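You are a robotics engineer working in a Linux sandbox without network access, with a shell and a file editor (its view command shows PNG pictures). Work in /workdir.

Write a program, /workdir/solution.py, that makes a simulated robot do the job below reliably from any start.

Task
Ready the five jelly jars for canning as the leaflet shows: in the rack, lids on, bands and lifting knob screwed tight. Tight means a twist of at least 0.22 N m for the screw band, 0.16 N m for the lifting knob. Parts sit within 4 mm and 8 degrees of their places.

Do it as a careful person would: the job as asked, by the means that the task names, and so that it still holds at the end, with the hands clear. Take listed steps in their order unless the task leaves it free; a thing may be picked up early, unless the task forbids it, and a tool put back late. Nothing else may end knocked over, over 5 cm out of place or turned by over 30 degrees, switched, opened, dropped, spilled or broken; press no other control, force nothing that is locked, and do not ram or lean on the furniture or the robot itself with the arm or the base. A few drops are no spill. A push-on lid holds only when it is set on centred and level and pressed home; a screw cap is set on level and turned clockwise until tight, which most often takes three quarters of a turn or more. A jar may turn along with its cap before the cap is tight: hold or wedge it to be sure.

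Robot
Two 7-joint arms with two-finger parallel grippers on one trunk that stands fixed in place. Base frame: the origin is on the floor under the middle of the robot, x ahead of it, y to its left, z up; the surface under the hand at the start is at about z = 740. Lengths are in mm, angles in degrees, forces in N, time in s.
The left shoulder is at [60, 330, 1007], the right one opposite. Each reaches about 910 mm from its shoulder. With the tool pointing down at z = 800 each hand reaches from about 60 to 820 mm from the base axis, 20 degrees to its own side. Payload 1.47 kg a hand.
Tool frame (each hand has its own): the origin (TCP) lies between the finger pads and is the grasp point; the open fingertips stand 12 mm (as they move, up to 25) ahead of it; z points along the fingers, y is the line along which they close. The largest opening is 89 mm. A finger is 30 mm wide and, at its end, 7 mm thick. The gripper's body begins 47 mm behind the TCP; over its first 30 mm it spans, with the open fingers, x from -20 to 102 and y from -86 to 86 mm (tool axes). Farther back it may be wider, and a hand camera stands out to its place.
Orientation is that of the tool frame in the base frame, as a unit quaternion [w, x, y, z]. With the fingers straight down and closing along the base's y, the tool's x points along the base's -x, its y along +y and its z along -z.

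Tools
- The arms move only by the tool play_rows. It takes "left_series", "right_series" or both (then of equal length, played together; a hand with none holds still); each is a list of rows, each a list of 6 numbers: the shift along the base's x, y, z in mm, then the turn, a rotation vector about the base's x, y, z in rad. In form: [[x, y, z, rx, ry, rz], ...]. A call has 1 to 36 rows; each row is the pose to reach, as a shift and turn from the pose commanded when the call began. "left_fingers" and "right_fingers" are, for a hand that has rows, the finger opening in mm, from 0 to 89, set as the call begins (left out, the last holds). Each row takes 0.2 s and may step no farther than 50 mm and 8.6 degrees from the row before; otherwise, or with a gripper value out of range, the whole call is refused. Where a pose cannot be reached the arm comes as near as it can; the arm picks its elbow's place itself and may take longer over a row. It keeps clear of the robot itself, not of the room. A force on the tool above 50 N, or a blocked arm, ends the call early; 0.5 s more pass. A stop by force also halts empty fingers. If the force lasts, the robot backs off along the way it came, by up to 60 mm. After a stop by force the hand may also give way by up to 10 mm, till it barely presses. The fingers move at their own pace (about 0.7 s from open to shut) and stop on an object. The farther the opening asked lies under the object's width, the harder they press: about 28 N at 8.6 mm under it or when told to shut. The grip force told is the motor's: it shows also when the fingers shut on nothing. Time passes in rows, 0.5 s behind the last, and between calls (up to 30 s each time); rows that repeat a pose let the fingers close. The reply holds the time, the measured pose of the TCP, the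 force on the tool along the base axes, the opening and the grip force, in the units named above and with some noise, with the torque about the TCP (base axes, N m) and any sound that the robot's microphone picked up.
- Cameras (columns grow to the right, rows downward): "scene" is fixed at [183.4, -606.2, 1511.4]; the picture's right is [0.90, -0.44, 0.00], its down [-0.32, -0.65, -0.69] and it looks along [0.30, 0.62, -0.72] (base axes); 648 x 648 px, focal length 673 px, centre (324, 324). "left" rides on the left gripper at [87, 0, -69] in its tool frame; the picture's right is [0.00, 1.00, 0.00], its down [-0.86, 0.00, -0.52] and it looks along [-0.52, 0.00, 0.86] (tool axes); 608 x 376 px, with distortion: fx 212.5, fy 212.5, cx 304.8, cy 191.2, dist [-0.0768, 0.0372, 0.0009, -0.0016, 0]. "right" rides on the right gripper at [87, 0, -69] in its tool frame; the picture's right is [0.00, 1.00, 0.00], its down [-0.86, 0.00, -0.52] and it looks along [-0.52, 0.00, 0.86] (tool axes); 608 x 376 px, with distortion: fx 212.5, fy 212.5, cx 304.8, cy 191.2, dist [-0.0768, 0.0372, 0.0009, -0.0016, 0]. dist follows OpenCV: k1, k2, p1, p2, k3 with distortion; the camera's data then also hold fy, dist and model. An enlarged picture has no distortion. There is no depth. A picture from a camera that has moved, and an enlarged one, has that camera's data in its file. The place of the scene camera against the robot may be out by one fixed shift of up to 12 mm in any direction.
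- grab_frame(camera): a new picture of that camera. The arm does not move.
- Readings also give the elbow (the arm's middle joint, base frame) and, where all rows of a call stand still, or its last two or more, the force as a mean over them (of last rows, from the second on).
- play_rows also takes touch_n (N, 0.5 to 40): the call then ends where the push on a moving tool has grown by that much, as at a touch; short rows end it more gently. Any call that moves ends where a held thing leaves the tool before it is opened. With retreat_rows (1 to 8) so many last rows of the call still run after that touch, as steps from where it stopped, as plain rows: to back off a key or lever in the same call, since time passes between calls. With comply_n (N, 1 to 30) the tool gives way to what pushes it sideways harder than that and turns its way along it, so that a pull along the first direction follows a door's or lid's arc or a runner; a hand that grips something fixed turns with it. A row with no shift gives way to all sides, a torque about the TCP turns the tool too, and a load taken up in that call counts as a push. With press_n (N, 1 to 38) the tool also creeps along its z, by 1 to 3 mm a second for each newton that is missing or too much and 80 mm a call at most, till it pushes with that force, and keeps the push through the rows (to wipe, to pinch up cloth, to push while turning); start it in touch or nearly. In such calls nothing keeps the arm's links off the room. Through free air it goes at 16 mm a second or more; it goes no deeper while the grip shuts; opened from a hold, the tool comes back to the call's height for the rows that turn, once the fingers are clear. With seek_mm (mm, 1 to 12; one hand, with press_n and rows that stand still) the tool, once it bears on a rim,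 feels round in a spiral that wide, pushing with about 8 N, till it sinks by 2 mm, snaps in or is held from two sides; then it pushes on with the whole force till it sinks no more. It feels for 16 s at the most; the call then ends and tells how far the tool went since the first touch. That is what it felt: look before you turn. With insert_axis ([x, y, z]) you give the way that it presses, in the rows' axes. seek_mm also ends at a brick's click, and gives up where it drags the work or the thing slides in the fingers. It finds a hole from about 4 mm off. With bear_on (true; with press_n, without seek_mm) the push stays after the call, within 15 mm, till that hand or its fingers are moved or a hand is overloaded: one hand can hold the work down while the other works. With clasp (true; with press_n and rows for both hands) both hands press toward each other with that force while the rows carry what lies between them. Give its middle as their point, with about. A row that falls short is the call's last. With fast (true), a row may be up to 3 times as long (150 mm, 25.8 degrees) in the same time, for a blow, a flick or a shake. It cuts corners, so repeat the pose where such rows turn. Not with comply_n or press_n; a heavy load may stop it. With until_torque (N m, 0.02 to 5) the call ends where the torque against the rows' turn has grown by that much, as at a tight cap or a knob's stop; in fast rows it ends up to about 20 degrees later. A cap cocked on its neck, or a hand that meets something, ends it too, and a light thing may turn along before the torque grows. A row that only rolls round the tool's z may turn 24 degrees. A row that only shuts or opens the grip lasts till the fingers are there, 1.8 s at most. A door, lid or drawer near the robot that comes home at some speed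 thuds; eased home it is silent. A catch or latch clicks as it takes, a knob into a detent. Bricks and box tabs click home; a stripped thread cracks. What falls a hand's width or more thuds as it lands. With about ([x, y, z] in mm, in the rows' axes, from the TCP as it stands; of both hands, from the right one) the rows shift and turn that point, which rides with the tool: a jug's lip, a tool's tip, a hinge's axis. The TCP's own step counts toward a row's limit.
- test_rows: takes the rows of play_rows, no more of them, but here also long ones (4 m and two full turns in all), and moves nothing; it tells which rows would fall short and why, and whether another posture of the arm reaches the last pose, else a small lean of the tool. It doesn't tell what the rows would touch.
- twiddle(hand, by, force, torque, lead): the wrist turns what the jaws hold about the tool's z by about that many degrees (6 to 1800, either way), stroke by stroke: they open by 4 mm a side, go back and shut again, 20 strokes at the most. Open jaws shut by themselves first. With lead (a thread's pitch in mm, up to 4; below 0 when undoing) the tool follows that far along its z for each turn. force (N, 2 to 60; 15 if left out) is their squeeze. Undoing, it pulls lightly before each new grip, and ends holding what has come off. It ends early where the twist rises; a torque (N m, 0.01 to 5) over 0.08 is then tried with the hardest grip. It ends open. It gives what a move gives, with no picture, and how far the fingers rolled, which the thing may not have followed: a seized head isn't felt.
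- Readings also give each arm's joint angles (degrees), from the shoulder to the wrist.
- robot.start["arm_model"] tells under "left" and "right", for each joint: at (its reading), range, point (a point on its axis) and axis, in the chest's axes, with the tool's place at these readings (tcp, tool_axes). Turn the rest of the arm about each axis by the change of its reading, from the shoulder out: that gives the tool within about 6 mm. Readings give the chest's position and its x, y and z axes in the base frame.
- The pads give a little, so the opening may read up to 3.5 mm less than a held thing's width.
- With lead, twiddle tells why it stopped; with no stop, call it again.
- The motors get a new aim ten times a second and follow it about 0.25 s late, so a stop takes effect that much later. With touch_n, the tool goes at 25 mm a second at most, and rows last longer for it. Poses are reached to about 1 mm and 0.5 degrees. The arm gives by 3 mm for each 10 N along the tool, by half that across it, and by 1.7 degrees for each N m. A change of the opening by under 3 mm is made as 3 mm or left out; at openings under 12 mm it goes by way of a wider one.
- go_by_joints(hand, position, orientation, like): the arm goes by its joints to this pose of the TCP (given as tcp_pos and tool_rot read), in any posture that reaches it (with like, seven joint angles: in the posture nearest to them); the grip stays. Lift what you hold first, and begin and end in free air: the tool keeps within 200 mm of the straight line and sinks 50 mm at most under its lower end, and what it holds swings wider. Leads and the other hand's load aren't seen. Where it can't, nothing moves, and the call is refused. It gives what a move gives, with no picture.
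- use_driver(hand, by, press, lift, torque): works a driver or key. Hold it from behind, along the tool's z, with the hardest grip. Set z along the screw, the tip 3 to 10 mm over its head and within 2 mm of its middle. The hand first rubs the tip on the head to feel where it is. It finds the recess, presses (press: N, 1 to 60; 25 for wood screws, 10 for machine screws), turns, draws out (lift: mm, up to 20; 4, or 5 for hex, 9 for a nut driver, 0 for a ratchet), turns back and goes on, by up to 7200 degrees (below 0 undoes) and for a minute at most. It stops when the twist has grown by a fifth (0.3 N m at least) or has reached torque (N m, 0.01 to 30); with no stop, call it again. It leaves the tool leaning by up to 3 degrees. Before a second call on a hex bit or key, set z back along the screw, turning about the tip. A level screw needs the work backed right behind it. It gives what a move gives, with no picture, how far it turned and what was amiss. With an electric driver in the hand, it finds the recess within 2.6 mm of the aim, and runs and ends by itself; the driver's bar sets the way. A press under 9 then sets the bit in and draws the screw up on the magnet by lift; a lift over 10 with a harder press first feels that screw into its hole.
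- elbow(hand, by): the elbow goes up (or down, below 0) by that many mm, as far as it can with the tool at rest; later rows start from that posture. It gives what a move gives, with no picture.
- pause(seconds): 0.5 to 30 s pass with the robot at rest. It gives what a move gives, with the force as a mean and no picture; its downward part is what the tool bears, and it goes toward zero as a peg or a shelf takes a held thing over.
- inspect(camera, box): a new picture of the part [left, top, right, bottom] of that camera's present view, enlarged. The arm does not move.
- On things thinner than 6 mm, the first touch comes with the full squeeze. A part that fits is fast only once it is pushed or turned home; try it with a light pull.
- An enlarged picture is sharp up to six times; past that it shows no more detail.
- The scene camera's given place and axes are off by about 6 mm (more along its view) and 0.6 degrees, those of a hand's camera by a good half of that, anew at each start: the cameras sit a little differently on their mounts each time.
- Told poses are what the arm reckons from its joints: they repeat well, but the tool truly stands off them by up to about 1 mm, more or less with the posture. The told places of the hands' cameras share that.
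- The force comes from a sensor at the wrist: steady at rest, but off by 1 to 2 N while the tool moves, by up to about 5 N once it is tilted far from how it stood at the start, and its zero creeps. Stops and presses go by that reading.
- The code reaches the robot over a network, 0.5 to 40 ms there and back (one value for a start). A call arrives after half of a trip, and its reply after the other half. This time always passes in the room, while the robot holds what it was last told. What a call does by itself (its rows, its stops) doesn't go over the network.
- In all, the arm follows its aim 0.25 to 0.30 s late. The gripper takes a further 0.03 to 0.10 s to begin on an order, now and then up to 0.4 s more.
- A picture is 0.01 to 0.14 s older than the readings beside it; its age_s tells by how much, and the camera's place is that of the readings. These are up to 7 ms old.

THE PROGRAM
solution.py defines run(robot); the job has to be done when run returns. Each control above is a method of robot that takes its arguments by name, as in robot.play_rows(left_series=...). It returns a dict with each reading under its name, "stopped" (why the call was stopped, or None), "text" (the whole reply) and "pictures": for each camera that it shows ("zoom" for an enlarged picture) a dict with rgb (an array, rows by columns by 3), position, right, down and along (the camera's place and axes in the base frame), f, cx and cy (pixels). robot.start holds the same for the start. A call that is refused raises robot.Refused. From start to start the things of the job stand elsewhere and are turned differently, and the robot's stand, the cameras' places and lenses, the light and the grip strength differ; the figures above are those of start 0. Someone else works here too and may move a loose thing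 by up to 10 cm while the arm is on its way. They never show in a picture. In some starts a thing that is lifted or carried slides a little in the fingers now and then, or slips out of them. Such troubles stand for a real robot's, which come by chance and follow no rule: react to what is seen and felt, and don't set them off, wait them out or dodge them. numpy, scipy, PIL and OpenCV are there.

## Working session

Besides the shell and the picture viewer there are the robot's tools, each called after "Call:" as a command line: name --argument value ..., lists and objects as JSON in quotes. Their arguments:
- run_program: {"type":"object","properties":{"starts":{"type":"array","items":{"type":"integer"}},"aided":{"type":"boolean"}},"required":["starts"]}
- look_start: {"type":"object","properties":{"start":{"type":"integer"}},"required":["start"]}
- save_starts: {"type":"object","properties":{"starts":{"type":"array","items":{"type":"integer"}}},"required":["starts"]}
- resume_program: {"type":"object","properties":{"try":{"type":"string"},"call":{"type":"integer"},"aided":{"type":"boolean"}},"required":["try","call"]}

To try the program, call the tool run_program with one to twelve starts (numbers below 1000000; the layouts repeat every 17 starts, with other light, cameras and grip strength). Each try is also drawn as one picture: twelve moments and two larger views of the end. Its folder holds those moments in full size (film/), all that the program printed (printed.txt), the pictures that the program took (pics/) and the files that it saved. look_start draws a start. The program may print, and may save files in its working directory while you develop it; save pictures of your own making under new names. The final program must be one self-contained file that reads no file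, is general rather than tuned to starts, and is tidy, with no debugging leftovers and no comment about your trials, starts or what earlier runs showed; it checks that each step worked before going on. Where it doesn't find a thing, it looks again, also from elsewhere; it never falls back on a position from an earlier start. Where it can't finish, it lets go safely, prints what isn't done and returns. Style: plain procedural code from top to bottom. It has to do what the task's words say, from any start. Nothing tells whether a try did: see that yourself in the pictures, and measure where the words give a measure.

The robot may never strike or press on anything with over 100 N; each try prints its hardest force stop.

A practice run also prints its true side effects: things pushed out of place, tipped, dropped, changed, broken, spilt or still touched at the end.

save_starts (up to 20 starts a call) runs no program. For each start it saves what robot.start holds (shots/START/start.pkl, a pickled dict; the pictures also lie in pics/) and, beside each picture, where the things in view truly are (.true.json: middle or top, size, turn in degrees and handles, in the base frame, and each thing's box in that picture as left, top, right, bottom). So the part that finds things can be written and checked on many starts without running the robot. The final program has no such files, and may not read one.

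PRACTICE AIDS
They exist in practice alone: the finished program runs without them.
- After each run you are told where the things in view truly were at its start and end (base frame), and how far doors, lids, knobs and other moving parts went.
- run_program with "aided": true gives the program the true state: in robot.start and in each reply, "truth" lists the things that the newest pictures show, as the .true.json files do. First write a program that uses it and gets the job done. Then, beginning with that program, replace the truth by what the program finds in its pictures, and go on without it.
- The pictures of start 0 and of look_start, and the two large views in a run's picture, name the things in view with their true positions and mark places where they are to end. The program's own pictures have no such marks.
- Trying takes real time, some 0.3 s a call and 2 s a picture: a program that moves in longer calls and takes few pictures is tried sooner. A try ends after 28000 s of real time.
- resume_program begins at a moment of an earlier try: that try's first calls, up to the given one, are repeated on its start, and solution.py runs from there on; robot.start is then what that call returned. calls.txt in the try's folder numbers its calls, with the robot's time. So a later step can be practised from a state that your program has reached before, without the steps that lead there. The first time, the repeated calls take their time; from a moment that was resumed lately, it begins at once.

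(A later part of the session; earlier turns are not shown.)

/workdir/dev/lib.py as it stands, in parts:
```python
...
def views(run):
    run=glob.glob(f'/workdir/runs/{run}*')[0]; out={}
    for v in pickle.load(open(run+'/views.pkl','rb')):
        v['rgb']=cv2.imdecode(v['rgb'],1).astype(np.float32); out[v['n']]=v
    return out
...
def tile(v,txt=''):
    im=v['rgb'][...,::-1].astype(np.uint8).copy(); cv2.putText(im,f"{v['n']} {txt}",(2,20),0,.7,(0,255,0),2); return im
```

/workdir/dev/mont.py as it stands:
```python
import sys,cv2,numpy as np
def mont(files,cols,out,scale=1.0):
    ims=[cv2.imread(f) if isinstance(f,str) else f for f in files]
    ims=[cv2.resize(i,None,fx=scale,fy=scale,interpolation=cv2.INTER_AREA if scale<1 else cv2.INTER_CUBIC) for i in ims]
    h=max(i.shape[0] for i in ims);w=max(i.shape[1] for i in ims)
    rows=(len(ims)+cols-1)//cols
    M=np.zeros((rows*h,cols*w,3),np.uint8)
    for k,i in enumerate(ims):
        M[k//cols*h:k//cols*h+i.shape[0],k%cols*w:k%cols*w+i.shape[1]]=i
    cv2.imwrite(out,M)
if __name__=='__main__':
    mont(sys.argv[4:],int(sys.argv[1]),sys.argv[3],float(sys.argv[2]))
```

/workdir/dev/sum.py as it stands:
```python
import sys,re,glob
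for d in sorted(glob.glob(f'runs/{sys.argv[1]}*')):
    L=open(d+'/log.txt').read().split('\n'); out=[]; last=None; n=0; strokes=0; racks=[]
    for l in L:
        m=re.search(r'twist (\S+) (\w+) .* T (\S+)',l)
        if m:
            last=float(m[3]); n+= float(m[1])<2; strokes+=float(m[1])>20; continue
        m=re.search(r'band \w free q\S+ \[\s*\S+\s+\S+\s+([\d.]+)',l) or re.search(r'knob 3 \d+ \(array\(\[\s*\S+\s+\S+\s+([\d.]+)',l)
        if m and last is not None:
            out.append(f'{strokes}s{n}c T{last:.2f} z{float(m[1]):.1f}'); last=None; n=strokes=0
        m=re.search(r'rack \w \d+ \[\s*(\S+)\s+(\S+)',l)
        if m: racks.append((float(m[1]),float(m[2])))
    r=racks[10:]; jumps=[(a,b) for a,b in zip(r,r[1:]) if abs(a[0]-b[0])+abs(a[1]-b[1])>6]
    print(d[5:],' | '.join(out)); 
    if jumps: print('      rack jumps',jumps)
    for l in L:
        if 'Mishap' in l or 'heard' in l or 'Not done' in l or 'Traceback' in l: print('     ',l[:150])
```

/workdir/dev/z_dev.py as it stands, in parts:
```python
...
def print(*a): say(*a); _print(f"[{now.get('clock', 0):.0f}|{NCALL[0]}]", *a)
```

Call:
run_program --starts '[41,56,57,58,59,60,61,62,63,64,65,66]' --aided true

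```text
start 41: the program ran to its end; ended at 1616 s after 1091 calls; force stops 0; side effects: jelly knob on the floor; picture: runs/035_start41/film.png
truly, at the start (base frame, mm): canner rack middle [696.0, 47.0, 799.0], turned -93.0 degrees; plum jelly jar middle [701.0, 406.0, 783.0], turned -95.0 degrees; flat jar lid middle [704.0, -145.0, 763.0], turned -92.0 degrees; plum jelly jar middle [693.0, 318.0, 783.0], turned -95.0 degrees; flat jar lid middle [701.0, -233.0, 763.0], turned -92.0 degrees; plum jelly jar middle [678.0, 244.0, 783.0], turned 162.0 degrees; flat jar lid middle [698.0, -321.0, 763.0], turned -92.0 degrees; plum jelly jar middle [778.0, 260.0, 783.0], turned 160.0 degrees; flat jar lid middle [792.0, -148.0, 763.0], turned -92.0 degrees; plum jelly jar middle [534.0, 130.0, 776.0], turned -168.0 degrees; flat jar lid middle [789.0, -236.0, 763.0], turned -92.0 degrees; screw band middle [628.0, -120.0, 755.0], turned 25.0 degrees; screw band middle [613.0, -231.0, 755.0], turned 88.0 degrees; screw band middle [578.0, -329.0, 755.0], turned -156.0 degrees; screw band middle [801.0, 442.0, 754.0], turned -33.0 degrees; screw band middle [616.0, 337.0, 755.0], turned 17.0 degrees
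truly, at the end (base frame, mm): canner rack middle [681.0, 54.0, 799.0], turned -92.0 degrees; plum jelly jar middle [621.0, 13.0, 782.0], turned -153.0 degrees; flat jar lid middle [624.0, 100.0, 818.0], turned 4.0 degrees; plum jelly jar middle [705.0, 123.0, 782.0], turned 6.0 degrees; flat jar lid middle [701.0, -16.0, 818.0], turned 31.0 degrees; plum jelly jar middle [624.0, 99.0, 782.0], turned -169.0 degrees; flat jar lid middle [620.0, 13.0, 818.0], turned -1.0 degrees; plum jelly jar middle [753.0, 51.0, 782.0], turned -142.0 degrees; flat jar lid middle [706.0, 123.0, 818.0], turned 2.0 degrees; plum jelly jar middle [701.0, -15.0, 782.0], turned -111.0 degrees; flat jar lid middle [753.0, 51.0, 818.0], turned -26.0 degrees; screw band middle [705.0, 123.0, 815.0], turned -18.0 degrees; screw band middle [701.0, -15.0, 815.0], turned 88.0 degrees; screw band middle [621.0, 13.0, 815.0], turned -141.0 degrees; screw band middle [753.0, 51.0, 815.0], turned -152.0 degrees; screw band middle [624.0, 99.0, 815.0], turned -42.0 degrees
[1256|743] Mishap: the left hand was stopped on its way.
[1453|909] Mishap: no knob is found.
[1502|969] Mishap: no knob is found.
[1557|1029] Mishap: no knob is found.
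[1609|1089] Mishap: no knob is found.
[1616|1091] Not done: 1 knob to screw tight.

start 56: the program ran to its end; ended at 1263 s after 718 calls; force stops 0; side effects: none; picture: runs/035_start56/film.png
truly, at the start (base frame, mm): canner rack middle [562.0, 49.0, 799.0], turned -90.0 degrees; plum jelly jar middle [530.0, 401.0, 783.0], turned -92.0 degrees; flat jar lid middle [549.0, -132.0, 763.0], turned -94.0 degrees; plum jelly jar middle [527.0, 313.0, 783.0], turned -92.0 degrees; flat jar lid middle [542.0, -219.0, 763.0], turned -94.0 degrees; plum jelly jar middle [406.0, 138.0, 776.0], turned 179.0 degrees; flat jar lid middle [535.0, -307.0, 763.0], turned -94.0 degrees; plum jelly jar middle [722.0, 374.0, 776.0], turned -135.0 degrees; flat jar lid middle [636.0, -138.0, 763.0], turned -94.0 degrees; plum jelly jar middle [678.0, 218.0, 779.0], turned 114.0 degrees; flat jar lid middle [630.0, -226.0, 763.0], turned -94.0 degrees; screw band middle [398.0, -12.0, 748.0], turned -121.0 degrees; screw band middle [532.0, -448.0, 748.0], turned 175.0 degrees; screw band middle [454.0, -225.0, 755.0], turned -109.0 degrees; screw band middle [421.0, 333.0, 755.0], turned -93.0 degrees; screw band middle [544.0, 214.0, 755.0], turned 23.0 degrees
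truly, at the end (base frame, mm): canner rack middle [561.0, 54.0, 799.0], turned -90.0 degrees; plum jelly jar middle [635.0, 53.0, 782.0], turned -57.0 degrees; flat jar lid middle [635.0, 53.0, 818.0], turned 25.0 degrees; plum jelly jar middle [584.0, 122.0, 782.0], turned -136.0 degrees; flat jar lid middle [503.0, 97.0, 818.0], turned -24.0 degrees; plum jelly jar middle [502.0, 12.0, 782.0], turned -158.0 degrees; flat jar lid middle [501.0, 12.0, 818.0], turned 8.0 degrees; plum jelly jar middle [583.0, -16.0, 782.0], turned -102.0 degrees; flat jar lid middle [583.0, -15.0, 818.0], turned 64.0 degrees; plum jelly jar middle [503.0, 97.0, 782.0], turned 150.0 degrees; flat jar lid middle [583.0, 122.0, 818.0], turned 40.0 degrees; screw band middle [503.0, 97.0, 815.0], turned -66.0 degrees; screw band middle [583.0, -16.0, 815.0], turned -89.0 degrees; screw band middle [502.0, 12.0, 815.0], turned -108.0 degrees; screw band middle [635.0, 53.0, 815.0], turned -109.0 degrees; screw band middle [584.0, 122.0, 815.0], turned -21.0 degrees
[1263|718] Done.

start 57: the program ran to its end; ended at 1316 s after 756 calls; force stops 0; side effects: none; picture: runs/035_start57/film.png
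truly, at the start (base frame, mm): canner rack middle [710.0, 148.0, 799.0], turned -92.0 degrees; plum jelly jar middle [680.0, 498.0, 783.0], turned -90.0 degrees; flat jar lid middle [655.0, -24.0, 763.0], turned -87.0 degrees; plum jelly jar middle [680.0, 410.0, 783.0], turned -90.0 degrees; flat jar lid middle [658.0, -112.0, 763.0], turned -87.0 degrees; plum jelly jar middle [590.0, 383.0, 783.0], turned -180.0 degrees; flat jar lid middle [662.0, -200.0, 763.0], turned -87.0 degrees; plum jelly jar middle [683.0, 631.0, 776.0], turned -95.0 degrees; flat jar lid middle [742.0, -20.0, 763.0], turned -87.0 degrees; plum jelly jar middle [697.0, 314.0, 783.0], turned 120.0 degrees; flat jar lid middle [746.0, -108.0, 763.0], turned -87.0 degrees; screw band middle [616.0, -321.0, 748.0], turned 72.0 degrees; screw band middle [528.0, 104.0, 748.0], turned 159.0 degrees; screw band middle [576.0, -32.0, 755.0], turned 22.0 degrees; screw band middle [585.0, 478.0, 755.0], turned -34.0 degrees; screw band middle [539.0, 296.0, 752.0], turned 6.0 degrees
truly, at the end (base frame, mm): canner rack middle [715.0, 149.0, 799.0], turned -91.0 degrees; plum jelly jar middle [655.0, 108.0, 782.0], turned -164.0 degrees; flat jar lid middle [740.0, 219.0, 818.0], turned -20.0 degrees; plum jelly jar middle [788.0, 149.0, 782.0], turned -45.0 degrees; flat jar lid middle [657.0, 192.0, 818.0], turned -27.0 degrees; plum jelly jar middle [736.0, 79.0, 782.0], turned -152.0 degrees; flat jar lid middle [655.0, 108.0, 818.0], turned 6.0 degrees; plum jelly jar middle [740.0, 219.0, 782.0], turned -86.0 degrees; flat jar lid middle [789.0, 149.0, 818.0], turned -3.0 degrees; plum jelly jar middle [657.0, 193.0, 782.0], turned -165.0 degrees; flat jar lid middle [736.0, 78.0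, 818.0], turned -4.0 degrees; screw band middle [655.0, 108.0, 815.0], turned 84.0 degrees; screw band middle [788.0, 149.0, 815.0], turned 172.0 degrees; screw band middle [736.0, 79.0, 815.0], turned 15.0 degrees; screw band middle [740.0, 219.0, 815.0], turned -112.0 degrees; screw band middle [657.0, 193.0, 815.0], turned -55.0 degrees
[1316|756] Done.

start 58: the program ran to its end; ended at 1387 s after 788 calls; force stops 0; side effects: none; picture: runs/035_start58/film.png
truly, at the start (base frame, mm): canner rack middle [696.0, 47.0, 799.0], turned -93.0 degrees; plum jelly jar middle [701.0, 406.0, 783.0], turned -95.0 degrees; flat jar lid middle [704.0, -145.0, 763.0], turned -92.0 degrees; plum jelly jar middle [693.0, 319.0, 783.0], turned -95.0 degrees; flat jar lid middle [701.0, -233.0, 763.0], turned -92.0 degrees; plum jelly jar middle [678.0, 245.0, 783.0], turned 162.0 degrees; flat jar lid middle [698.0, -321.0, 763.0], turned -92.0 degrees; plum jelly jar middle [778.0, 260.0, 783.0], turned 160.0 degrees; flat jar lid middle [792.0, -148.0, 763.0], turned -92.0 degrees; plum jelly jar middle [534.0, 130.0, 776.0], turned -168.0 degrees; flat jar lid middle [789.0, -236.0, 763.0], turned -92.0 degrees; screw band middle [628.0, -120.0, 755.0], turned 26.0 degrees; screw band middle [613.0, -230.0, 755.0], turned 88.0 degrees; screw band middle [578.0, -328.0, 755.0], turned -156.0 degrees; screw band middle [801.0, 442.0, 754.0], turned -33.0 degrees; screw band middle [615.0, 337.0, 755.0], turned 17.0 degrees
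truly, at the end (base frame, mm): canner rack middle [683.0, 51.0, 799.0], turned -90.0 degrees; plum jelly jar middle [623.0, 8.0, 782.0], turned -149.0 degrees; flat jar lid middle [704.0, -19.0, 818.0], turned 7.0 degrees; plum jelly jar middle [706.0, 120.0, 782.0], turned 6.0 degrees; flat jar lid middle [624.0, 95.0, 818.0], turned -19.0 degrees; plum jelly jar middle [625.0, 95.0, 782.0], turned -169.0 degrees; flat jar lid middle [622.0, 8.0, 818.0], turned 7.0 degrees; plum jelly jar middle [756.0, 50.0, 782.0], turned -140.0 degrees; flat jar lid middle [706.0, 120.0, 818.0], turned 6.0 degrees; plum jelly jar middle [704.0, -18.0, 782.0], turned -115.0 degrees; flat jar lid middle [756.0, 50.0, 818.0], turned 18.0 degrees; screw band middle [706.0, 120.0, 815.0], turned -17.0 degrees; screw band middle [623.0, 8.0, 815.0], turned 87.0 degrees; screw band middle [704.0, -18.0, 815.0], turned -150.0 degrees; screw band middle [756.0, 50.0, 815.0], turned -140.0 degrees; screw band middle [625.0, 95.0, 815.0], turned -43.0 degrees
[1387|788] Done.

start 59: the program ran to its end; ended at 1345 s after 756 calls; force stops 0; side effects: none; picture: runs/035_start59/film.png
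truly, at the start (base frame, mm): canner rack middle [660.0, 40.0, 799.0], turned -90.0 degrees; plum jelly jar middle [630.0, 398.0, 783.0], turned -90.0 degrees; flat jar lid middle [641.0, -172.0, 763.0], turned -90.0 degrees; plum jelly jar middle [630.0, 310.0, 783.0], turned -90.0 degrees; flat jar lid middle [642.0, -260.0, 763.0], turned -90.0 degrees; plum jelly jar middle [770.0, 353.0, 781.0], turned 125.0 degrees; flat jar lid middle [642.0, -348.0, 763.0], turned -90.0 degrees; plum jelly jar middle [652.0, 521.0, 776.0], turned -26.0 degrees; flat jar lid middle [729.0, -172.0, 763.0], turned -90.0 degrees; plum jelly jar middle [674.0, 210.0, 783.0], turned -34.0 degrees; flat jar lid middle [730.0, -260.0, 763.0], turned -90.0 degrees; screw band middle [553.0, -173.0, 755.0], turned 90.0 degrees; screw band middle [534.0, -258.0, 755.0], turned 8.0 degrees; screw band middle [496.0, -63.0, 748.0], turned 10.0 degrees; screw band middle [499.0, 130.0, 748.0], turned -165.0 degrees; screw band middle [491.0, 224.0, 753.0], turned 125.0 degrees
truly, at the end (base frame, mm): canner rack middle [665.0, 53.0, 799.0], turned -85.0 degrees; plum jelly jar middle [609.0, 6.0, 782.0], turned -84.0 degrees; flat jar lid middle [609.0, 6.0, 818.0], turned -15.0 degrees; plum jelly jar middle [603.0, 91.0, 782.0], turned -68.0 degrees; flat jar lid middle [738.0, 58.0, 818.0], turned 25.0 degrees; plum jelly jar middle [738.0, 58.0, 782.0], turned 164.0 degrees; flat jar lid middle [692.0, -14.0, 818.0], turned 40.0 degrees; plum jelly jar middle [682.0, 122.0, 782.0], turned 44.0 degrees; flat jar lid middle [604.0, 91.0, 818.0], turned -50.0 degrees; plum jelly jar middle [692.0, -14.0, 782.0], turned 23.0 degrees; flat jar lid middle [682.0, 123.0, 818.0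], turned 15.0 degrees; screw band middle [682.0, 122.0, 815.0], turned 85.0 degrees; screw band middle [603.0, 91.0, 815.0], turned 5.0 degrees; screw band middle [609.0, 6.0, 815.0], turned -12.0 degrees; screw band middle [738.0, 58.0, 815.0], turned 164.0 degrees; screw band middle [692.0, -14.0, 815.0], turned 8.0 degrees
[1345|756] Done.

start 60: the program ran to its end; ended at 1329 s after 753 calls; force stops 0; side effects: none; picture: runs/035_start60/film.png
truly, at the start (base frame, mm): canner rack middle [694.0, 87.0, 799.0], turned -97.0 degrees; plum jelly jar middle [680.0, 448.0, 783.0], turned -90.0 degrees; flat jar lid middle [683.0, -118.0, 763.0], turned -90.0 degrees; plum jelly jar middle [680.0, 360.0, 783.0], turned -90.0 degrees; flat jar lid middle [683.0, -205.0, 763.0], turned -90.0 degrees; plum jelly jar middle [697.0, 281.0, 783.0], turned -108.0 degrees; flat jar lid middle [683.0, -293.0, 763.0], turned -90.0 degrees; plum jelly jar middle [874.0, 307.0, 776.0], turned -131.0 degrees; flat jar lid middle [771.0, -117.0, 763.0], turned -90.0 degrees; plum jelly jar middle [615.0, 595.0, 776.0], turned 102.0 degrees; flat jar lid middle [771.0, -205.0, 763.0], turned -90.0 degrees; screw band middle [529.0, -92.0, 751.0], turned -27.0 degrees; screw band middle [595.0, -206.0, 755.0], turned 90.0 degrees; screw band middle [538.0, -309.0, 752.0], turned -152.0 degrees; screw band middle [586.0, 297.0, 755.0], turned -152.0 degrees; screw band middle [786.0, 432.0, 755.0], turned 7.0 degrees
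truly, at the end (base frame, mm): canner rack middle [700.0, 91.0, 799.0], turned -87.0 degrees; plum jelly jar middle [643.0, 45.0, 782.0], turned -143.0 degrees; flat jar lid middle [773.0, 94.0, 818.0], turned -20.0 degrees; plum jelly jar middle [773.0, 94.0, 782.0], turned -13.0 degrees; flat jar lid middle [720.0, 161.0, 818.0], turned 3.0 degrees; plum jelly jar middle [639.0, 129.0, 782.0], turned -14.0 degrees; flat jar lid middle [643.0, 45.0, 818.0], turned 15.0 degrees; plum jelly jar middle [719.0, 161.0, 782.0], turned -139.0 degrees; flat jar lid middle [725.0, 22.0, 818.0], turned 18.0 degrees; plum jelly jar middle [725.0, 22.0, 782.0], turned 117.0 degrees; flat jar lid middle [639.0, 130.0, 818.0], turned 0.0 degrees; screw band middle [639.0, 129.0, 815.0], turned -77.0 degrees; screw band middle [725.0, 22.0, 815.0], turned 80.0 degrees; screw band middle [643.0, 45.0, 815.0], turned -153.0 degrees; screw band middle [719.0, 161.0, 815.0], turned 157.0 degrees; screw band middle [773.0, 94.0, 815.0], turned -13.0 degrees
[1329|753] Done.

start 61: the program ran to its end; ended at 460 s after 382 calls; force stops 0; side effects: none; picture: runs/035_start61/film.png
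truly, at the start (base frame, mm): canner rack middle [665.0, 40.0, 799.0], turned -94.0 degrees; plum jelly jar middle [640.0, 393.0, 783.0], turned -87.0 degrees; flat jar lid middle [630.0, -142.0, 763.0], turned -90.0 degrees; plum jelly jar middle [645.0, 305.0, 783.0], turned -87.0 degrees; flat jar lid middle [630.0, -230.0, 763.0], turned -90.0 degrees; plum jelly jar middle [490.0, 111.0, 776.0], turned 62.0 degrees; flat jar lid middle [630.0, -318.0, 763.0], turned -90.0 degrees; plum jelly jar middle [748.0, 350.0, 783.0], turned -70.0 degrees; flat jar lid middle [718.0, -142.0, 763.0], turned -90.0 degrees; plum jelly jar middle [728.0, 202.0, 783.0], turned -173.0 degrees; flat jar lid middle [718.0, -230.0, 763.0], turned -90.0 degrees; screw band middle [560.0, -454.0, 748.0], turned -171.0 degrees; screw band middle [490.0, -229.0, 753.0], turned -111.0 degrees; screw band middle [542.0, -318.0, 755.0], turned 90.0 degrees; screw band middle [526.0, 301.0, 755.0], turned -17.0 degrees; screw band middle [562.0, 212.0, 755.0], turned 93.0 degrees
truly, at the end (base frame, mm): canner rack middle [664.0, 39.0, 799.0], turned -94.0 degrees; plum jelly jar middle [691.0, 108.0, 782.0], turned -85.0 degrees; flat jar lid middle [630.0, -142.0, 763.0], turned -90.0 degrees; plum jelly jar middle [609.0, 86.0, 782.0], turned -108.0 degrees; flat jar lid middle [630.0, -230.0, 763.0], turned -90.0 degrees; plum jelly jar middle [603.0, 1.0, 782.0], turned 13.0 degrees; flat jar lid middle [630.0, -318.0, 763.0], turned -90.0 degrees; plum jelly jar middle [682.0, -31.0, 782.0], turned -102.0 degrees; flat jar lid middle [718.0, -142.0, 763.0], turned -90.0 degrees; plum jelly jar middle [535.0, 392.0, 774.0], turned 119.0 degrees; flat jar lid middle [718.0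, -230.0, 763.0], turned -90.0 degrees; screw band middle [560.0, -454.0, 748.0], turned -171.0 degrees; screw band middle [490.0, -229.0, 753.0], turned -111.0 degrees; screw band middle [542.0, -318.0, 755.0], turned 90.0 degrees; screw band middle [480.0, 311.0, 748.0], turned -19.0 degrees; screw band middle [550.0, 214.0, 755.0], turned 96.0 degrees
[182|118] Mishap: the left hand was stopped on its way.
[292|210] Mishap: the left hand was stopped on its way.
[350|272] Mishap: the jar can't be brought to a handy place.
[384|308] Mishap: the jar can't be brought to a handy place.
[418|344] Mishap: the jar can't be brought to a handy place.
[455|380] Mishap: the jar can't be brought to a handy place.
[460|382] Not done: 1 jars to put in place, 5 lids to put in place, 5 bands to put in place, 5 bands to tighten, 1 knob to screw tight.

start 62: the program ran to its end; ended at 1346 s after 791 calls; force stops 0; side effects: none; picture: runs/035_start62/film.png
truly, at the start (base frame, mm): canner rack middle [560.0, 40.0, 799.0], turned -90.0 degrees; plum jelly jar middle [530.0, 398.0, 783.0], turned -90.0 degrees; flat jar lid middle [541.0, -172.0, 763.0], turned -97.0 degrees; plum jelly jar middle [530.0, 310.0, 783.0], turned -90.0 degrees; flat jar lid middle [531.0, -259.0, 763.0], turned -97.0 degrees; plum jelly jar middle [487.0, 216.0, 783.0], turned -76.0 degrees; flat jar lid middle [520.0, -347.0, 763.0], turned -97.0 degrees; plum jelly jar middle [481.0, 502.0, 776.0], turned 86.0 degrees; flat jar lid middle [629.0, -183.0, 763.0], turned -97.0 degrees; plum jelly jar middle [622.0, 339.0, 783.0], turned 27.0 degrees; flat jar lid middle [618.0, -270.0, 763.0], turned -97.0 degrees; screw band middle [401.0, 147.0, 748.0], turned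 119.0 degrees; screw band middle [448.0, -351.0, 755.0], turned 165.0 degrees; screw band middle [426.0, -159.0, 755.0], turned -77.0 degrees; screw band middle [396.0, 253.0, 753.0], turned -32.0 degrees; screw band middle [694.0, 207.0, 748.0], turned 15.0 degrees
truly, at the end (base frame, mm): canner rack middle [561.0, 45.0, 799.0], turned -90.0 degrees; plum jelly jar middle [584.0, 114.0, 782.0], turned -108.0 degrees; flat jar lid middle [584.0, 114.0, 818.0], turned -20.0 degrees; plum jelly jar middle [503.0, 87.0, 782.0], turned 13.0 degrees; flat jar lid middle [583.0, -24.0, 818.0], turned 75.0 degrees; plum jelly jar middle [584.0, -25.0, 782.0], turned -7.0 degrees; flat jar lid middle [502.0, 4.0, 818.0], turned 13.0 degrees; plum jelly jar middle [502.0, 3.0, 782.0], turned 128.0 degrees; flat jar lid middle [503.0, 88.0, 818.0], turned -56.0 degrees; plum jelly jar middle [635.0, 44.0, 782.0], turned 71.0 degrees; flat jar lid middle [635.0, 44.0, 818.0], turned -27.0 degrees; screw band middle [584.0, 114.0, 815.0], turned 132.0 degrees; screw band middle [584.0, -25.0, 815.0], turned -91.0 degrees; screw band middle [502.0, 3.0, 815.0], turned -85.0 degrees; screw band middle [503.0, 87.0, 815.0], turned -161.0 degrees; screw band middle [635.0, 44.0, 815.0], turned 39.0 degrees
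[383|257] Mishap: the right hand was stopped on its way.
[1346|791] Done.

start 63: the program ran to its end; ended at 579 s after 379 calls; force stops 0; side effects: none; picture: runs/035_start63/film.png
truly, at the start (base frame, mm): canner rack middle [560.0, 90.0, 799.0], turned -90.0 degrees; plum jelly jar middle [564.0, 447.0, 783.0], turned -97.0 degrees; flat jar lid middle [530.0, -92.0, 763.0], turned -90.0 degrees; plum jelly jar middle [554.0, 359.0, 783.0], turned -97.0 degrees; flat jar lid middle [530.0, -180.0, 763.0], turned -90.0 degrees; plum jelly jar middle [403.0, 39.0, 776.0], turned 82.0 degrees; flat jar lid middle [530.0, -268.0, 763.0], turned -90.0 degrees; plum jelly jar middle [659.0, 451.0, 783.0], turned 20.0 degrees; flat jar lid middle [618.0, -92.0, 763.0], turned -90.0 degrees; plum jelly jar middle [649.0, 352.0, 783.0], turned -66.0 degrees; flat jar lid middle [618.0, -180.0, 763.0], turned -90.0 degrees; screw band middle [718.0, -113.0, 748.0], turned 8.0 degrees; screw band middle [415.0, -357.0, 748.0], turned -99.0 degrees; screw band middle [541.0, -376.0, 748.0], turned 114.0 degrees; screw band middle [390.0, 136.0, 748.0], turned -74.0 degrees; screw band middle [461.0, 390.0, 755.0], turned 73.0 degrees
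truly, at the end (base frame, mm): canner rack middle [560.0, 91.0, 799.0], turned -90.0 degrees; plum jelly jar middle [582.0, 161.0, 782.0], turned -98.0 degrees; flat jar lid middle [579.0, 166.0, 819.0], turned -165.0 degrees; plum jelly jar middle [583.0, 21.0, 782.0], turned -161.0 degrees; flat jar lid middle [502.0, 133.0, 818.0], turned -82.0 degrees; plum jelly jar middle [501.0, 49.0, 782.0], turned 89.0 degrees; flat jar lid middle [634.0, 91.0, 818.0], turned -64.0 degrees; plum jelly jar middle [501.0, 133.0, 782.0], turned -58.0 degrees; flat jar lid middle [583.0, 21.0, 818.0], turned -17.0 degrees; plum jelly jar middle [634.0, 91.0, 782.0], turned -136.0 degrees; flat jar lid middle [501.0, 49.0, 818.0], turned -62.0 degrees; screw band middle [718.0, -113.0, 748.0], turned 8.0 degrees; screw band middle [415.0, -357.0, 748.0], turned -99.0 degrees; screw band middle [541.0, -376.0, 748.0], turned 114.0 degrees; screw band middle [390.0, 136.0, 748.0], turned -74.0 degrees; screw band middle [461.0, 390.0, 755.0], turned 73.0 degrees
[432|283] Mishap: the place for the lid can't be seen.
[475|310] Mishap: the fingers missed the lid.
[509|332] Mishap: the fingers missed the lid.
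[540|354] Mishap: the fingers missed the lid.
[574|376] Mishap: the fingers missed the lid.
[579|379] Not done: 1 lids to put in place, 5 bands to put in place, 5 bands to tighten, 1 knob to screw tight.

start 64: the program ran to its end; ended at 1331 s after 754 calls; force stops 0; side effects: none; picture: runs/035_start64/film.png
truly, at the start (base frame, mm): canner rack middle [575.0, -58.0, 799.0], turned -94.0 degrees; plum jelly jar middle [556.0, 301.0, 783.0], turned -95.0 degrees; flat jar lid middle [530.0, -242.0, 763.0], turned -90.0 degrees; plum jelly jar middle [548.0, 213.0, 783.0], turned -95.0 degrees; flat jar lid middle [530.0, -330.0, 763.0], turned -90.0 degrees; plum jelly jar middle [397.0, 199.0, 780.0], turned -1.0 degrees; flat jar lid middle [530.0, -418.0, 763.0], turned -90.0 degrees; plum jelly jar middle [405.0, -112.0, 776.0], turned -68.0 degrees; flat jar lid middle [618.0, -242.0, 763.0], turned -90.0 degrees; plum jelly jar middle [636.0, 180.0, 783.0], turned -55.0 degrees; flat jar lid middle [618.0, -330.0, 763.0], turned -90.0 degrees; screw band middle [444.0, -278.0, 755.0], turned 32.0 degrees; screw band middle [532.0, -540.0, 748.0], turned 75.0 degrees; screw band middle [642.0, -433.0, 755.0], turned -143.0 degrees; screw band middle [639.0, 294.0, 755.0], turned -11.0 degrees; screw band middle [461.0, 328.0, 755.0], turned 42.0 degrees
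truly, at the end (base frame, mm): canner rack middle [573.0, -61.0, 799.0], turned -89.0 degrees; plum jelly jar middle [594.0, 9.0, 782.0], turned -175.0 degrees; flat jar lid middle [647.0, -60.0, 818.0], turned -173.0 degrees; plum jelly jar middle [512.0, -20.0, 782.0], turned 168.0 degrees; flat jar lid middle [515.0, -105.0, 818.0], turned -131.0 degrees; plum jelly jar middle [647.0, -60.0, 782.0], turned -101.0 degrees; flat jar lid middle [512.0, -20.0, 818.0], turned 170.0 degrees; plum jelly jar middle [597.0, -130.0, 782.0], turned -119.0 degrees; flat jar lid middle [593.0, 10.0, 818.0], turned -118.0 degrees; plum jelly jar middle [515.0, -106.0, 782.0], turned -121.0 degrees; flat jar lid middle [598.0, -131.0, 818.0], turned -168.0 degrees; screw band middle [647.0, -60.0, 815.0], turned -130.0 degrees; screw band middle [512.0, -20.0, 815.0], turned -106.0 degrees; screw band middle [597.0, -130.0, 815.0], turned 103.0 degrees; screw band middle [594.0, 9.0, 815.0], turned -168.0 degrees; screw band middle [515.0, -106.0, 815.0], turned -88.0 degrees
[1331|754] Done.

start 65: the program ran to its end; ended at 1265 s after 716 calls; force stops 0; side effects: none; picture: runs/035_start65/film.png
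truly, at the start (base frame, mm): canner rack middle [614.0, 48.0, 799.0], turned -91.0 degrees; plum jelly jar middle [580.0, 398.0, 783.0], turned -90.0 degrees; flat jar lid middle [597.0, -130.0, 763.0], turned -89.0 degrees; plum jelly jar middle [580.0, 310.0, 783.0], turned -90.0 degrees; flat jar lid middle [599.0, -218.0, 763.0], turned -89.0 degrees; plum jelly jar middle [448.0, 113.0, 776.0], turned -91.0 degrees; flat jar lid middle [601.0, -306.0, 763.0], turned -89.0 degrees; plum jelly jar middle [757.0, 210.0, 776.0], turned -166.0 degrees; flat jar lid middle [684.0, -128.0, 763.0], turned -89.0 degrees; plum jelly jar middle [722.0, 397.0, 781.0], turned 80.0 degrees; flat jar lid middle [686.0, -216.0, 763.0], turned -89.0 degrees; screw band middle [509.0, -132.0, 755.0], turned 91.0 degrees; screw band middle [599.0, -431.0, 748.0], turned -85.0 degrees; screw band middle [460.0, -238.0, 753.0], turned -75.0 degrees; screw band middle [490.0, 234.0, 755.0], turned -58.0 degrees; screw band middle [481.0, 509.0, 748.0], turned 64.0 degrees
truly, at the end (base frame, mm): canner rack middle [613.0, 46.0, 799.0], turned -90.0 degrees; plum jelly jar middle [637.0, 115.0, 782.0], turned -45.0 degrees; flat jar lid middle [637.0, 114.0, 818.0], turned -71.0 degrees; plum jelly jar middle [634.0, -23.0, 782.0], turned -92.0 degrees; flat jar lid middle [554.0, 5.0, 818.0], turned 20.0 degrees; plum jelly jar middle [554.0, 5.0, 782.0], turned -5.0 degrees; flat jar lid middle [687.0, 45.0, 818.0], turned -17.0 degrees; plum jelly jar middle [686.0, 45.0, 782.0], turned -108.0 degrees; flat jar lid middle [556.0, 90.0, 818.0], turned -56.0 degrees; plum jelly jar middle [555.0, 90.0, 782.0], turned 103.0 degrees; flat jar lid middle [634.0, -23.0,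 818.0], turned 74.0 degrees; screw band middle [637.0, 115.0, 815.0], turned 82.0 degrees; screw band middle [554.0, 5.0, 815.0], turned -64.0 degrees; screw band middle [686.0, 45.0, 815.0], turned -4.0 degrees; screw band middle [555.0, 90.0, 815.0], turned -107.0 degrees; screw band middle [634.0, -23.0, 815.0], turned -55.0 degrees
[1265|716] Done.

start 66: the program ran to its end; ended at 611 s after 405 calls; force stops 0; side effects: none; picture: runs/035_start66/film.png
truly, at the start (base frame, mm): canner rack middle [560.0, 40.0, 799.0], turned -90.0 degrees; plum jelly jar middle [526.0, 406.0, 783.0], turned -90.0 degrees; flat jar lid middle [543.0, -161.0, 763.0], turned -95.0 degrees; plum jelly jar middle [526.0, 318.0, 783.0], turned -90.0 degrees; flat jar lid middle [536.0, -249.0, 763.0], turned -95.0 degrees; plum jelly jar middle [616.0, 397.0, 783.0], turned -110.0 degrees; flat jar lid middle [528.0, -337.0, 763.0], turned -95.0 degrees; plum jelly jar middle [510.0, 239.0, 783.0], turned -55.0 degrees; flat jar lid middle [631.0, -169.0, 763.0], turned -95.0 degrees; plum jelly jar middle [678.0, 215.0, 779.0], turned -29.0 degrees; flat jar lid middle [623.0, -256.0, 763.0], turned -95.0 degrees; screw band middle [401.0, -131.0, 752.0], turned 31.0 degrees; screw band middle [399.0, 8.0, 748.0], turned -138.0 degrees; screw band middle [623.0, -376.0, 755.0], turned -68.0 degrees; screw band middle [378.0, 258.0, 752.0], turned 66.0 degrees; screw band middle [396.0, 116.0, 748.0], turned 169.0 degrees
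truly, at the end (base frame, mm): canner rack middle [560.0, 40.0, 799.0], turned -90.0 degrees; plum jelly jar middle [526.0, 406.0, 783.0], turned -90.0 degrees; flat jar lid middle [543.0, -161.0, 763.0], turned -95.0 degrees; plum jelly jar middle [526.0, 318.0, 783.0], turned -90.0 degrees; flat jar lid middle [536.0, -249.0, 763.0], turned -95.0 degrees; plum jelly jar middle [616.0, 397.0, 783.0], turned -110.0 degrees; flat jar lid middle [528.0, -337.0, 763.0], turned -95.0 degrees; plum jelly jar middle [510.0, 239.0, 783.0], turned -55.0 degrees; flat jar lid middle [631.0, -169.0, 763.0], turned -95.0 degrees; plum jelly jar middle [678.0, 215.0, 779.0], turned -29.0 degrees; flat jar lid middle [623.0, -256.0, 763.0], turned -95.0 degrees; screw band middle [401.0, -131.0, 752.0], turned 31.0 degrees; screw band middle [399.0, 8.0, 748.0], turned -138.0 degrees; screw band middle [623.0, -376.0, 755.0], turned -68.0 degrees; screw band middle [378.0, 258.0, 752.0], turned 66.0 degrees; screw band middle [396.0, 116.0, 748.0], turned 169.0 degrees
[124|81] Mishap: the right camera can't be calibrated.
[248|163] Mishap: the right camera can't be calibrated.
[370|244] Mishap: the right camera can't be calibrated.
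[488|324] Mishap: the right camera can't be calibrated.
[608|404] Mishap: the right camera can't be calibrated.
[611|405] Not done: 5 jars to put in place, 5 lids to put in place, 5 bands to put in place, 5 bands to tighten, 1 knob to screw tight.
```

```bash
cd /workdir; python dev/sum.py 035 | cut -c1-200; echo; grep -E "mount|rack" runs/035_start66/log.txt | head -24 | cut -c1-160; grep -h "^.*mount" runs/03[45]*/log.txt | awk '{print $NF}' | sort -n | uniq -c | tr '\n' ';'
```

```text
035_start41 5s2c T0.43 z822.3 | 5s3c T0.49 z822.3 | 5s7c T0.49 z822.1 | 5s5c T0.52 z822.1 | 5s7c T0.39 z822.4
      rack jumps [((695.7, 48.9), (684.4, 49.8))]
      [1256|743]   !! stopped in row 9 (left hand): the held thing left the tool; the commanded pose is now the measured one heard: thud | stopped in row 9 
      [1256|743] Mishap: the left hand was stopped on its way.
      [1258|744]   !! None heard: thud, thud
      [1453|909] Mishap: no knob is found.
      [1502|969] Mishap: no knob is found.
      [1557|1029] Mishap: no knob is found.
      [1609|1089] Mishap: no knob is found.
      [1616|1091] Not done: 1 knob to screw tight.
035_start56 5s10c T0.54 z822.5 | 5s2c T0.50 z822.6 | 5s2c T0.45 z822.7 | 5s5c T0.43 z822.7 | 5s3c T0.39 z823.4
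035_start57 5s3c T0.51 z822.5 | 5s3c T0.38 z823.2 | 5s9c T0.38 z822.3 | 5s4c T0.39 z822.1 | 5s2c T0.43 z822.5 | 9s17c T0.36 z880.7
035_start58 5s2c T0.48 z822.1 | 5s10c T0.42 z822.1 | 5s7c T0.36 z822.2 | 5s3c T0.38 z822.2 | 5s9c T0.39 z822.3 | 9s15c T0.37 z880.8
      rack jumps [((695.7, 47.2), (683.2, 47.3))]
035_start59 5s10c T0.44 z823.1 | 5s1c T0.36 z821.4 | 5s4c T0.40 z821.4 | 5s3c T0.41 z821.4 | 5s7c T0.40 z821.3 | 9s12c T0.33 z879.5
      rack jumps [((659.4, 46.7), (663.6, 53.8))]
035_start60 5s2c T0.39 z821.6 | 5s8c T0.42 z821.6 | 5s2c T0.39 z821.8 | 5s3c T0.47 z821.7 | 5s2c T0.49 z821.9
      rack jumps [((695.0, 85.5), (698.3, 90.6))]
035_start61 
      [182|118]   !! stopped in row 7 (left hand): the held thing left the tool; the commanded pose is now the measured one heard: thud | stopped in row 7 (
      [182|118] Mishap: the left hand was stopped on its way.
      [292|210] Mishap: the left hand was stopped on its way.
      [350|272] Mishap: the jar can't be brought to a handy place.
      [384|308] Mishap: the jar can't be brought to a handy place.
      [418|344] Mishap: the jar can't be brought to a handy place.
      [455|380] Mishap: the jar can't be brought to a handy place.
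      [460|382] Not done: 1 jars to put in place, 5 lids to put in place, 5 bands to put in place, 5 bands to tighten, 1 knob to screw tight.
035_start62 5s11c T0.47 z822.3 | 5s3c T0.44 z823.9 | 5s9c T0.37 z822.6 | 5s11c T0.40 z822.4 | 5s3c T0.35 z823.3 | 9s15c T0.38 z880.8
      [383|257]   !! stopped in row 11 (right hand): the held thing left the tool; the commanded pose is now the measured one heard: thud | stopped in row 1
      [383|257] Mishap: the right hand was stopped on its way.
035_start63 
      rack jumps [((559.8, 87.7), (562.6, 91.3))]
      [432|283] Mishap: the place for the lid can't be seen.
      [475|310] Mishap: the fingers missed the lid.
      [509|332] Mishap: the fingers missed the lid.
      [540|354] Mishap: the fingers missed the lid.
      [574|376] Mishap: the fingers missed the lid.
      [579|379] Not done: 1 lids to put in place, 5 bands to put in place, 5 bands to tighten, 1 knob to screw tight.
035_start64 5s3c T0.39 z823.3 | 5s3c T0.39 z822.2 | 5s1c T0.40 z822.7 | 5s3c T0.47 z822.7 | 5s8c T0.45 z822.3 | 9s13c T0.41 z880.5
035_start65 5s4c T0.39 z822.6 | 5s8c T0.38 z822.5 | 5s6c T0.39 z822.7 | 5s2c T0.46 z822.6 | 5s6c T0.46 z822.6 | 9s14c T0.41 z880.9
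035_start66 
      rack jumps [((562.3, 39.4), (556.4, 38.6)), ((560.3, 43.7), (562.2, 39.5)), ((562.2, 39.5), (556.3, 38.5)), ((562.0, 39.4), (556.3, 38.7)), ((559.8, 43.5), (562.0, 39.4)), ((559.8, 43.6), (562.1
      [124|81] Mishap: the right camera can't be calibrated.
      [248|163] Mishap: the right camera can't be calibrated.
      [370|244] Mishap: the right camera can't be calibrated.
      [488|324] Mishap: the right camera can't be calibrated.
      [608|404] Mishap: the right camera can't be calibrated.
      [611|405] Not done: 5 jars to put in place, 5 lids to put in place, 5 bands to put in place, 5 bands to tighten, 1 knob to screw tight.

[24|23]    rack l 68 [562.1  37.5 746.   -0.2] (array([ 2.1, -2.5]), -90.0)
[27|25]    rack l 65 [565.3  40.1 746.   -0.2] (array([5.3, 0.1]), -90.0)
[30|27]    rack l 84 [562.1  43.  746.   -0.2] (array([2.1, 3. ]), -90.0)
[33|29]    rack l 69 [559.2  41.1 746.   -0.3] (array([-0.8,  1.1]), -90.0)
[36|31]    rack l 67 [557.4  39.8 746.   -0.2] (array([-2.6, -0.2]), -90.0)
[36|31] mount [ 86.2   4.  -64.3] [-0.1 -0.2 -0.3] [560.4  40.3 746.9   0. ] 0.13
[44|35]    rack r 65 [556.3  38.6 746.    0.4] (array([-3.7, -1.4]), -90.0)
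[47|37]    rack r 69 [559.   37.  746.    0.4] (array([-1., -3.]), -90.0)
[50|39]    rack r 81 [561.7  39.8 746.    0.4] (array([ 1.7, -0.2]), -90.0)
[53|41]    rack r 67 [561.6  42.3 746.    0.4] (array([1.6, 2.3]), -90.0)
[56|43]    rack r 67 [559.9  43.5 746.    0.3] (array([-0.1,  3.5]), -90.0)
[56|43] mount [ 87.1  -0.5 -70.7] [-0.1 -0.1  0.1] [559.4  40.7 746.7   0.2] 0.57
[61|45]    rack r 76 [562.3  39.4 746.    0.4] (array([ 2.3, -0.6]), -90.0)
[65|47]    rack r 65 [556.4  38.6 746.    0.4] (array([-3.6, -1.4]), -90.0)
[68|49]    rack r 69 [558.8  37.1 746.    0.4] (array([-1.2, -2.9]), -90.0)
[71|51]    rack r 82 [561.5  39.6 746.    0.5] (array([ 1.5, -0.4]), -90.0)
[74|53]    rack r 67 [561.7  42.3 746.    0.3] (array([1.7, 2.3]), -90.0)
[78|55]    rack r 68 [560.3  43.7 746.    0.3] (array([0.3, 3.7]), -90.0)
[78|55] mount [ 87.2  -0.8 -70.2] [-0.1 -0.1  0.2] [559.5  40.8 746.    0.2] 0.66
[82|57]    rack r 76 [562.2  39.5 746.    0.4] (array([ 2.2, -0.5]), -90.0)
[86|59]    rack r 67 [556.3  38.5 746.    0.4] (array([-3.7, -1.5]), -90.0)
[89|61]    rack r 70 [558.8  36.8 746.    0.4] (array([-1.2, -3.2]), -90.0)
[93|63]    rack r 81 [561.5  39.8 746.    0.5] (array([ 1.5, -0.2]), -90.0)
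[96|65]    rack r 67 [561.7  42.4 746.    0.3] (array([1.7, 2.4]), -90.0)
      4 0.11;      1 0.12;      4 0.13;      5 0.14;      6 0.15;      3 0.16;      3 0.17;      4 0.18;      1 0.2;      4 0.21;      3 0.22;      2 0.23;      3 0.24;      1 0.25;      1 0.27;      1 0.29;      1 0.3;      1 0.33;      1 0.34;      1 0.4;      1 0.44;      1 0.5;      1 0.51;      1 0.53;      2 0.56;      1 0.57;      2 0.58;      1 0.59;      2 0.6;      1 0.61;      1 0.62;      1 0.63;      2 0.64;      1 0.65;      2 0.66;      2 0.68;      1 0.69;      1 0.73;      1 0.78;
```

```bash
cd /workdir; cat dev/lib.py; grep -n -B32 -A12 "283\] Mishap" runs/035_start63/log.txt | cut -c1-170
```

```text
import glob,pickle,sys,os,time
sys.path.insert(0,'/workdir/dev')
from mont import mont
for _f in sorted(glob.glob('/workdir/src/[a-x]_*.py')): exec(compile(open(_f).read(),_f,'exec'))
NOM=np.array([[0,1,0],[-.856,0,-.5169],[-.5169,0,.856]]).T
def load(run):
    L,T=pickle.load(open(run+'/log.pkl','rb'))
    for h in SIDE: cameras[h]={'mount':(np.array([87,0,-69.]),np.zeros(3))}
    V=[]
    for l in L:
        c=l['cam']; A=np.stack([c['right'],c['down'],c['along']],1)
        V.append(dict(hand=l['hand'],rgb=c['rgb'].astype(np.float32),axes=A,tool=A@NOM.T,tcp=l['p'],f=c['f'],middle=np.array([c['cx'],c['cy']]),gap=89,tag=l['tag'],truth=l['truth'],P=l['P']))
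    if os.path.exists(run+'/mount.pkl') and not os.environ.get('RAW'):
        for h,m in pickle.load(open(run+'/mount.pkl','rb')).items(): cameras[h]['mount']=m
    return V,T
RUNS=sorted(glob.glob('/workdir/runs/02[23]_start*'))
def views(run):
    run=glob.glob(f'/workdir/runs/{run}*')[0]; out={}
    for v in pickle.load(open(run+'/views.pkl','rb')):
        v['rgb']=cv2.imdecode(v['rgb'],1).astype(np.float32); out[v['n']]=v
    return out
def use(v):
    cameras.setdefault(v['hand'],{})['mount']=v['mount']; return v
def tile(v,txt=''):
    im=v['rgb'][...,::-1].astype(np.uint8).copy(); cv2.putText(im,f"{v['n']} {txt}",(2,20),0,.7,(0,255,0),2); return im
146-[364|236]    held moved [ 0.5 -0.3  0.1] 0.5
147-[369|239]    feel True [ 0.8 -0.4  6.3] [-0.5, 0.5, -0.6]
148-[373|243]    lid l level q0.95 [501.4 133.3 820. ] d[ 0.2  0.2 -0. ] tilt 0.1 err [-0.6  1.3 -0.5] t0
149-[376|245]    upturned lid l free q0.32 NOT FOUND near [530. -92. 766.]
150-[376|245]    lid l level q0.52 NOT FOUND near [530. -92. 766.]
151-[376|245]    lid l free q1.00 [532.4 -93.3 770.4] d[ 2.4 -1.3  4.4] tilt 1.3 err [ 2.4 -1.3  4.9] t0
152-[376|245] pick lid left 0
153-[379|247]    lid l level q0.99 [532.7 -94.1 770.3] d[ 0.3 -0.8 -0.1] tilt 0.1 err [ 2.7 -2.1  4.8] t0
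154-[382|249]    feel False [-0.5 -0.3 -0. ] [-0.1, 0.5, 0.3]
155-[385|251]    gap 49.5 21.3 [ 23  45  24  82 -20  56  11]
156-[385|251] put 1
157-[389|253]    jar l level q0.81 [583.  159.3 818. ] d[ 0.5 -0.5  0. ] tilt 0.0 err [0.  0.3 0. ] t0
158-[389|254]    lid l level q0.56 [588.6 188.9 887.3] d[-1.5 -0.1 -0. ] tilt 0.0 err [-2.4 -4.1  3.8] t1
159-[389|254]    held moved [0.6 1.3 0. ] 0.2
160-[392|256]    lid l level q0.67 [583.3 158.9 843. ] d[ 0.1 -0.2 -0. ] tilt 0.0 err [-2.7 -4.1  3.5] t1
161-[392|256]    held moved [ 0.1 -0.1  0. ] 0.0
162-[396|259]    feel True [-0.  -0.2 10.3] [0.0, 0.5, 0.4]
163-[400|263]    lid l level q0.61 [585.6 163.6 820. ] d[ 2.5  4.3 -0. ] tilt 0.0 err [-0.4  0.6 -1.5] t4
164-[400|263]    lid l free q0.91 [585.  162.7 821.2] d[2.  3.4 1.2] tilt 7.3 err [-0.8 -0.1 -0.2] t4
165-[403|265]    lid l level q0.63 [585.3 163.9 820. ] d[ 2.3  4.6 -0. ] tilt 0.0 err [-0.7  0.9 -1.5] t4
166-[403|265]    lid l free q0.99 [585.1 164.5 820. ] d[2.  5.2 0. ] tilt 4.2 err [-0.9  1.7 -1.5] t4
167-[403|265] pick lid left 0
168-[406|267]    lid l free q0.90 [584.9 163.8 820.4] d[-0.2  1.1 -0.9] tilt 4.4 err [-1.1  1.  -1.1] t4
169-[408|269]    feel False [-0.2 -0.1 -0.8] [-0.5, 0.5, 0.0]
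170-[412|271]    gap 48.8 20.7 [ -3  23  26 108 -22  50 -27]
171-[412|271] put 1
172-[414|273]    jar l level q0.21 NOT FOUND near [582.5 159.8 818. ]
173-[418|275]    rack l 41 [560.2  90.3 746.   -0.2] (array([0.2, 0.3]), -90.0)
174-[421|277]    jar l level q0.24 NOT FOUND near [583.  159.7 818. ]
175-[423|279]    rack l 42 [560.1  89.9 746.   -0.2] (array([ 0.1, -0.1]), -90.0)
176-[427|281]    jar l level q0.23 NOT FOUND near [582.9 159.3 818. ]
177-[432|283]    rack l 36 [560.5  90.4 746.   -0.2] (array([0.5, 0.4]), -90.0)
178:[432|283] Mishap: the place for the lid can't be seen.
179-[440|286]    feel True [ 0.4  0.1 14.9] [-0.1, 0.8, -2.0]
180-[442|288]    set down [-12  25  35 105 -22  56 -28]
181-[450|293]    rack l 39 [560.2  90.7 746.   -0.2] (array([0.2, 0.7]), -90.0)
182-[452|295]    lid l level q0.97 [633.4  91.3 820. ] d[ 0.2  0.8 -0. ] tilt 0.0 err [-0.6  0.3 -0.5] t0
183-[454|297]    lid l level q0.62 [580.6 164.8 820. ] d[-2.4  4.8 -0. ] tilt 0.0 err [-0.4 -0.2 -1.5] t7
184-[454|297]    lid l free q0.94 [580.4 165.  820.5] d[-2.6  4.9  0.5] tilt 6.6 err [-0.7  0.2 -1. ] t7
185-[456|299]    lid l level q0.72 [580.9 165.  820. ] d[-2.1  5.  -0. ] tilt 0.0 err [-0.1  0.  -1.5] t7
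186-[456|299]    lid l free q0.92 [580.6 164.6 820.4] d[-2.4  4.5  0.4] tilt 6.9 err [-0.5 -0.1 -1.1] t7
187-[459|301]    lid l level q0.99 [501.9 133.  819.9] d[ 0.6 -0.8 -0.1] tilt 0.1 err [-0.1  0.  -0.6] t0
188-[461|303]    lid l level q0.98 [500.6  49.3 820. ] d[-0.3  1.3 -0. ] tilt 0.1 err [-0.4  1.3 -0.5] t0
189-[462|305]    lid l level q1.00 [582.4  20.8 820. ] d[-0.1 -0.4 -0. ] tilt 0.1 err [-0.6  0.8 -0.5] t0
190-[462|305] pick lid left 0
```

```bash
cd /workdir/dev; cat mont.py; python - <<'P'
from lib import *
V=views('035_start63')
ims=[]
for n in (245,247,254,256,225,227,234,263):
    if n in V:
        v=V[n]; t=tile(v); h,w=t.shape[:2]; ims.append(t)
print([i.shape for i in ims])
mont(ims,3) if True else None
P
```

```text
import sys,cv2,numpy as np
def mont(files,cols,out,scale=1.0):
    ims=[cv2.imread(f) if isinstance(f,str) else f for f in files]
    ims=[cv2.resize(i,None,fx=scale,fy=scale,interpolation=cv2.INTER_AREA if scale<1 else cv2.INTER_CUBIC) for i in ims]
    h=max(i.shape[0] for i in ims);w=max(i.shape[1] for i in ims)
    rows=(len(ims)+cols-1)//cols
    M=np.zeros((rows*h,cols*w,3),np.uint8)
    for k,i in enumerate(ims):
        M[k//cols*h:k//cols*h+i.shape[0],k%cols*w:k%cols*w+i.shape[1]]=i
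    cv2.imwrite(out,M)
if __name__=='__main__':
    mont(sys.argv[4:],int(sys.argv[1]),sys.argv[3],float(sys.argv[2]))
[(378, 608, 3), (378, 608, 3), (378, 608, 3), (378, 608, 3), (378, 608, 3), (378, 608, 3), (378, 608, 3), (378, 608, 3)]Traceback (most recent call last):
  File "<stdin>", line 8, in <module>
TypeError: mont() missing 1 required positional argument: 'out'
```

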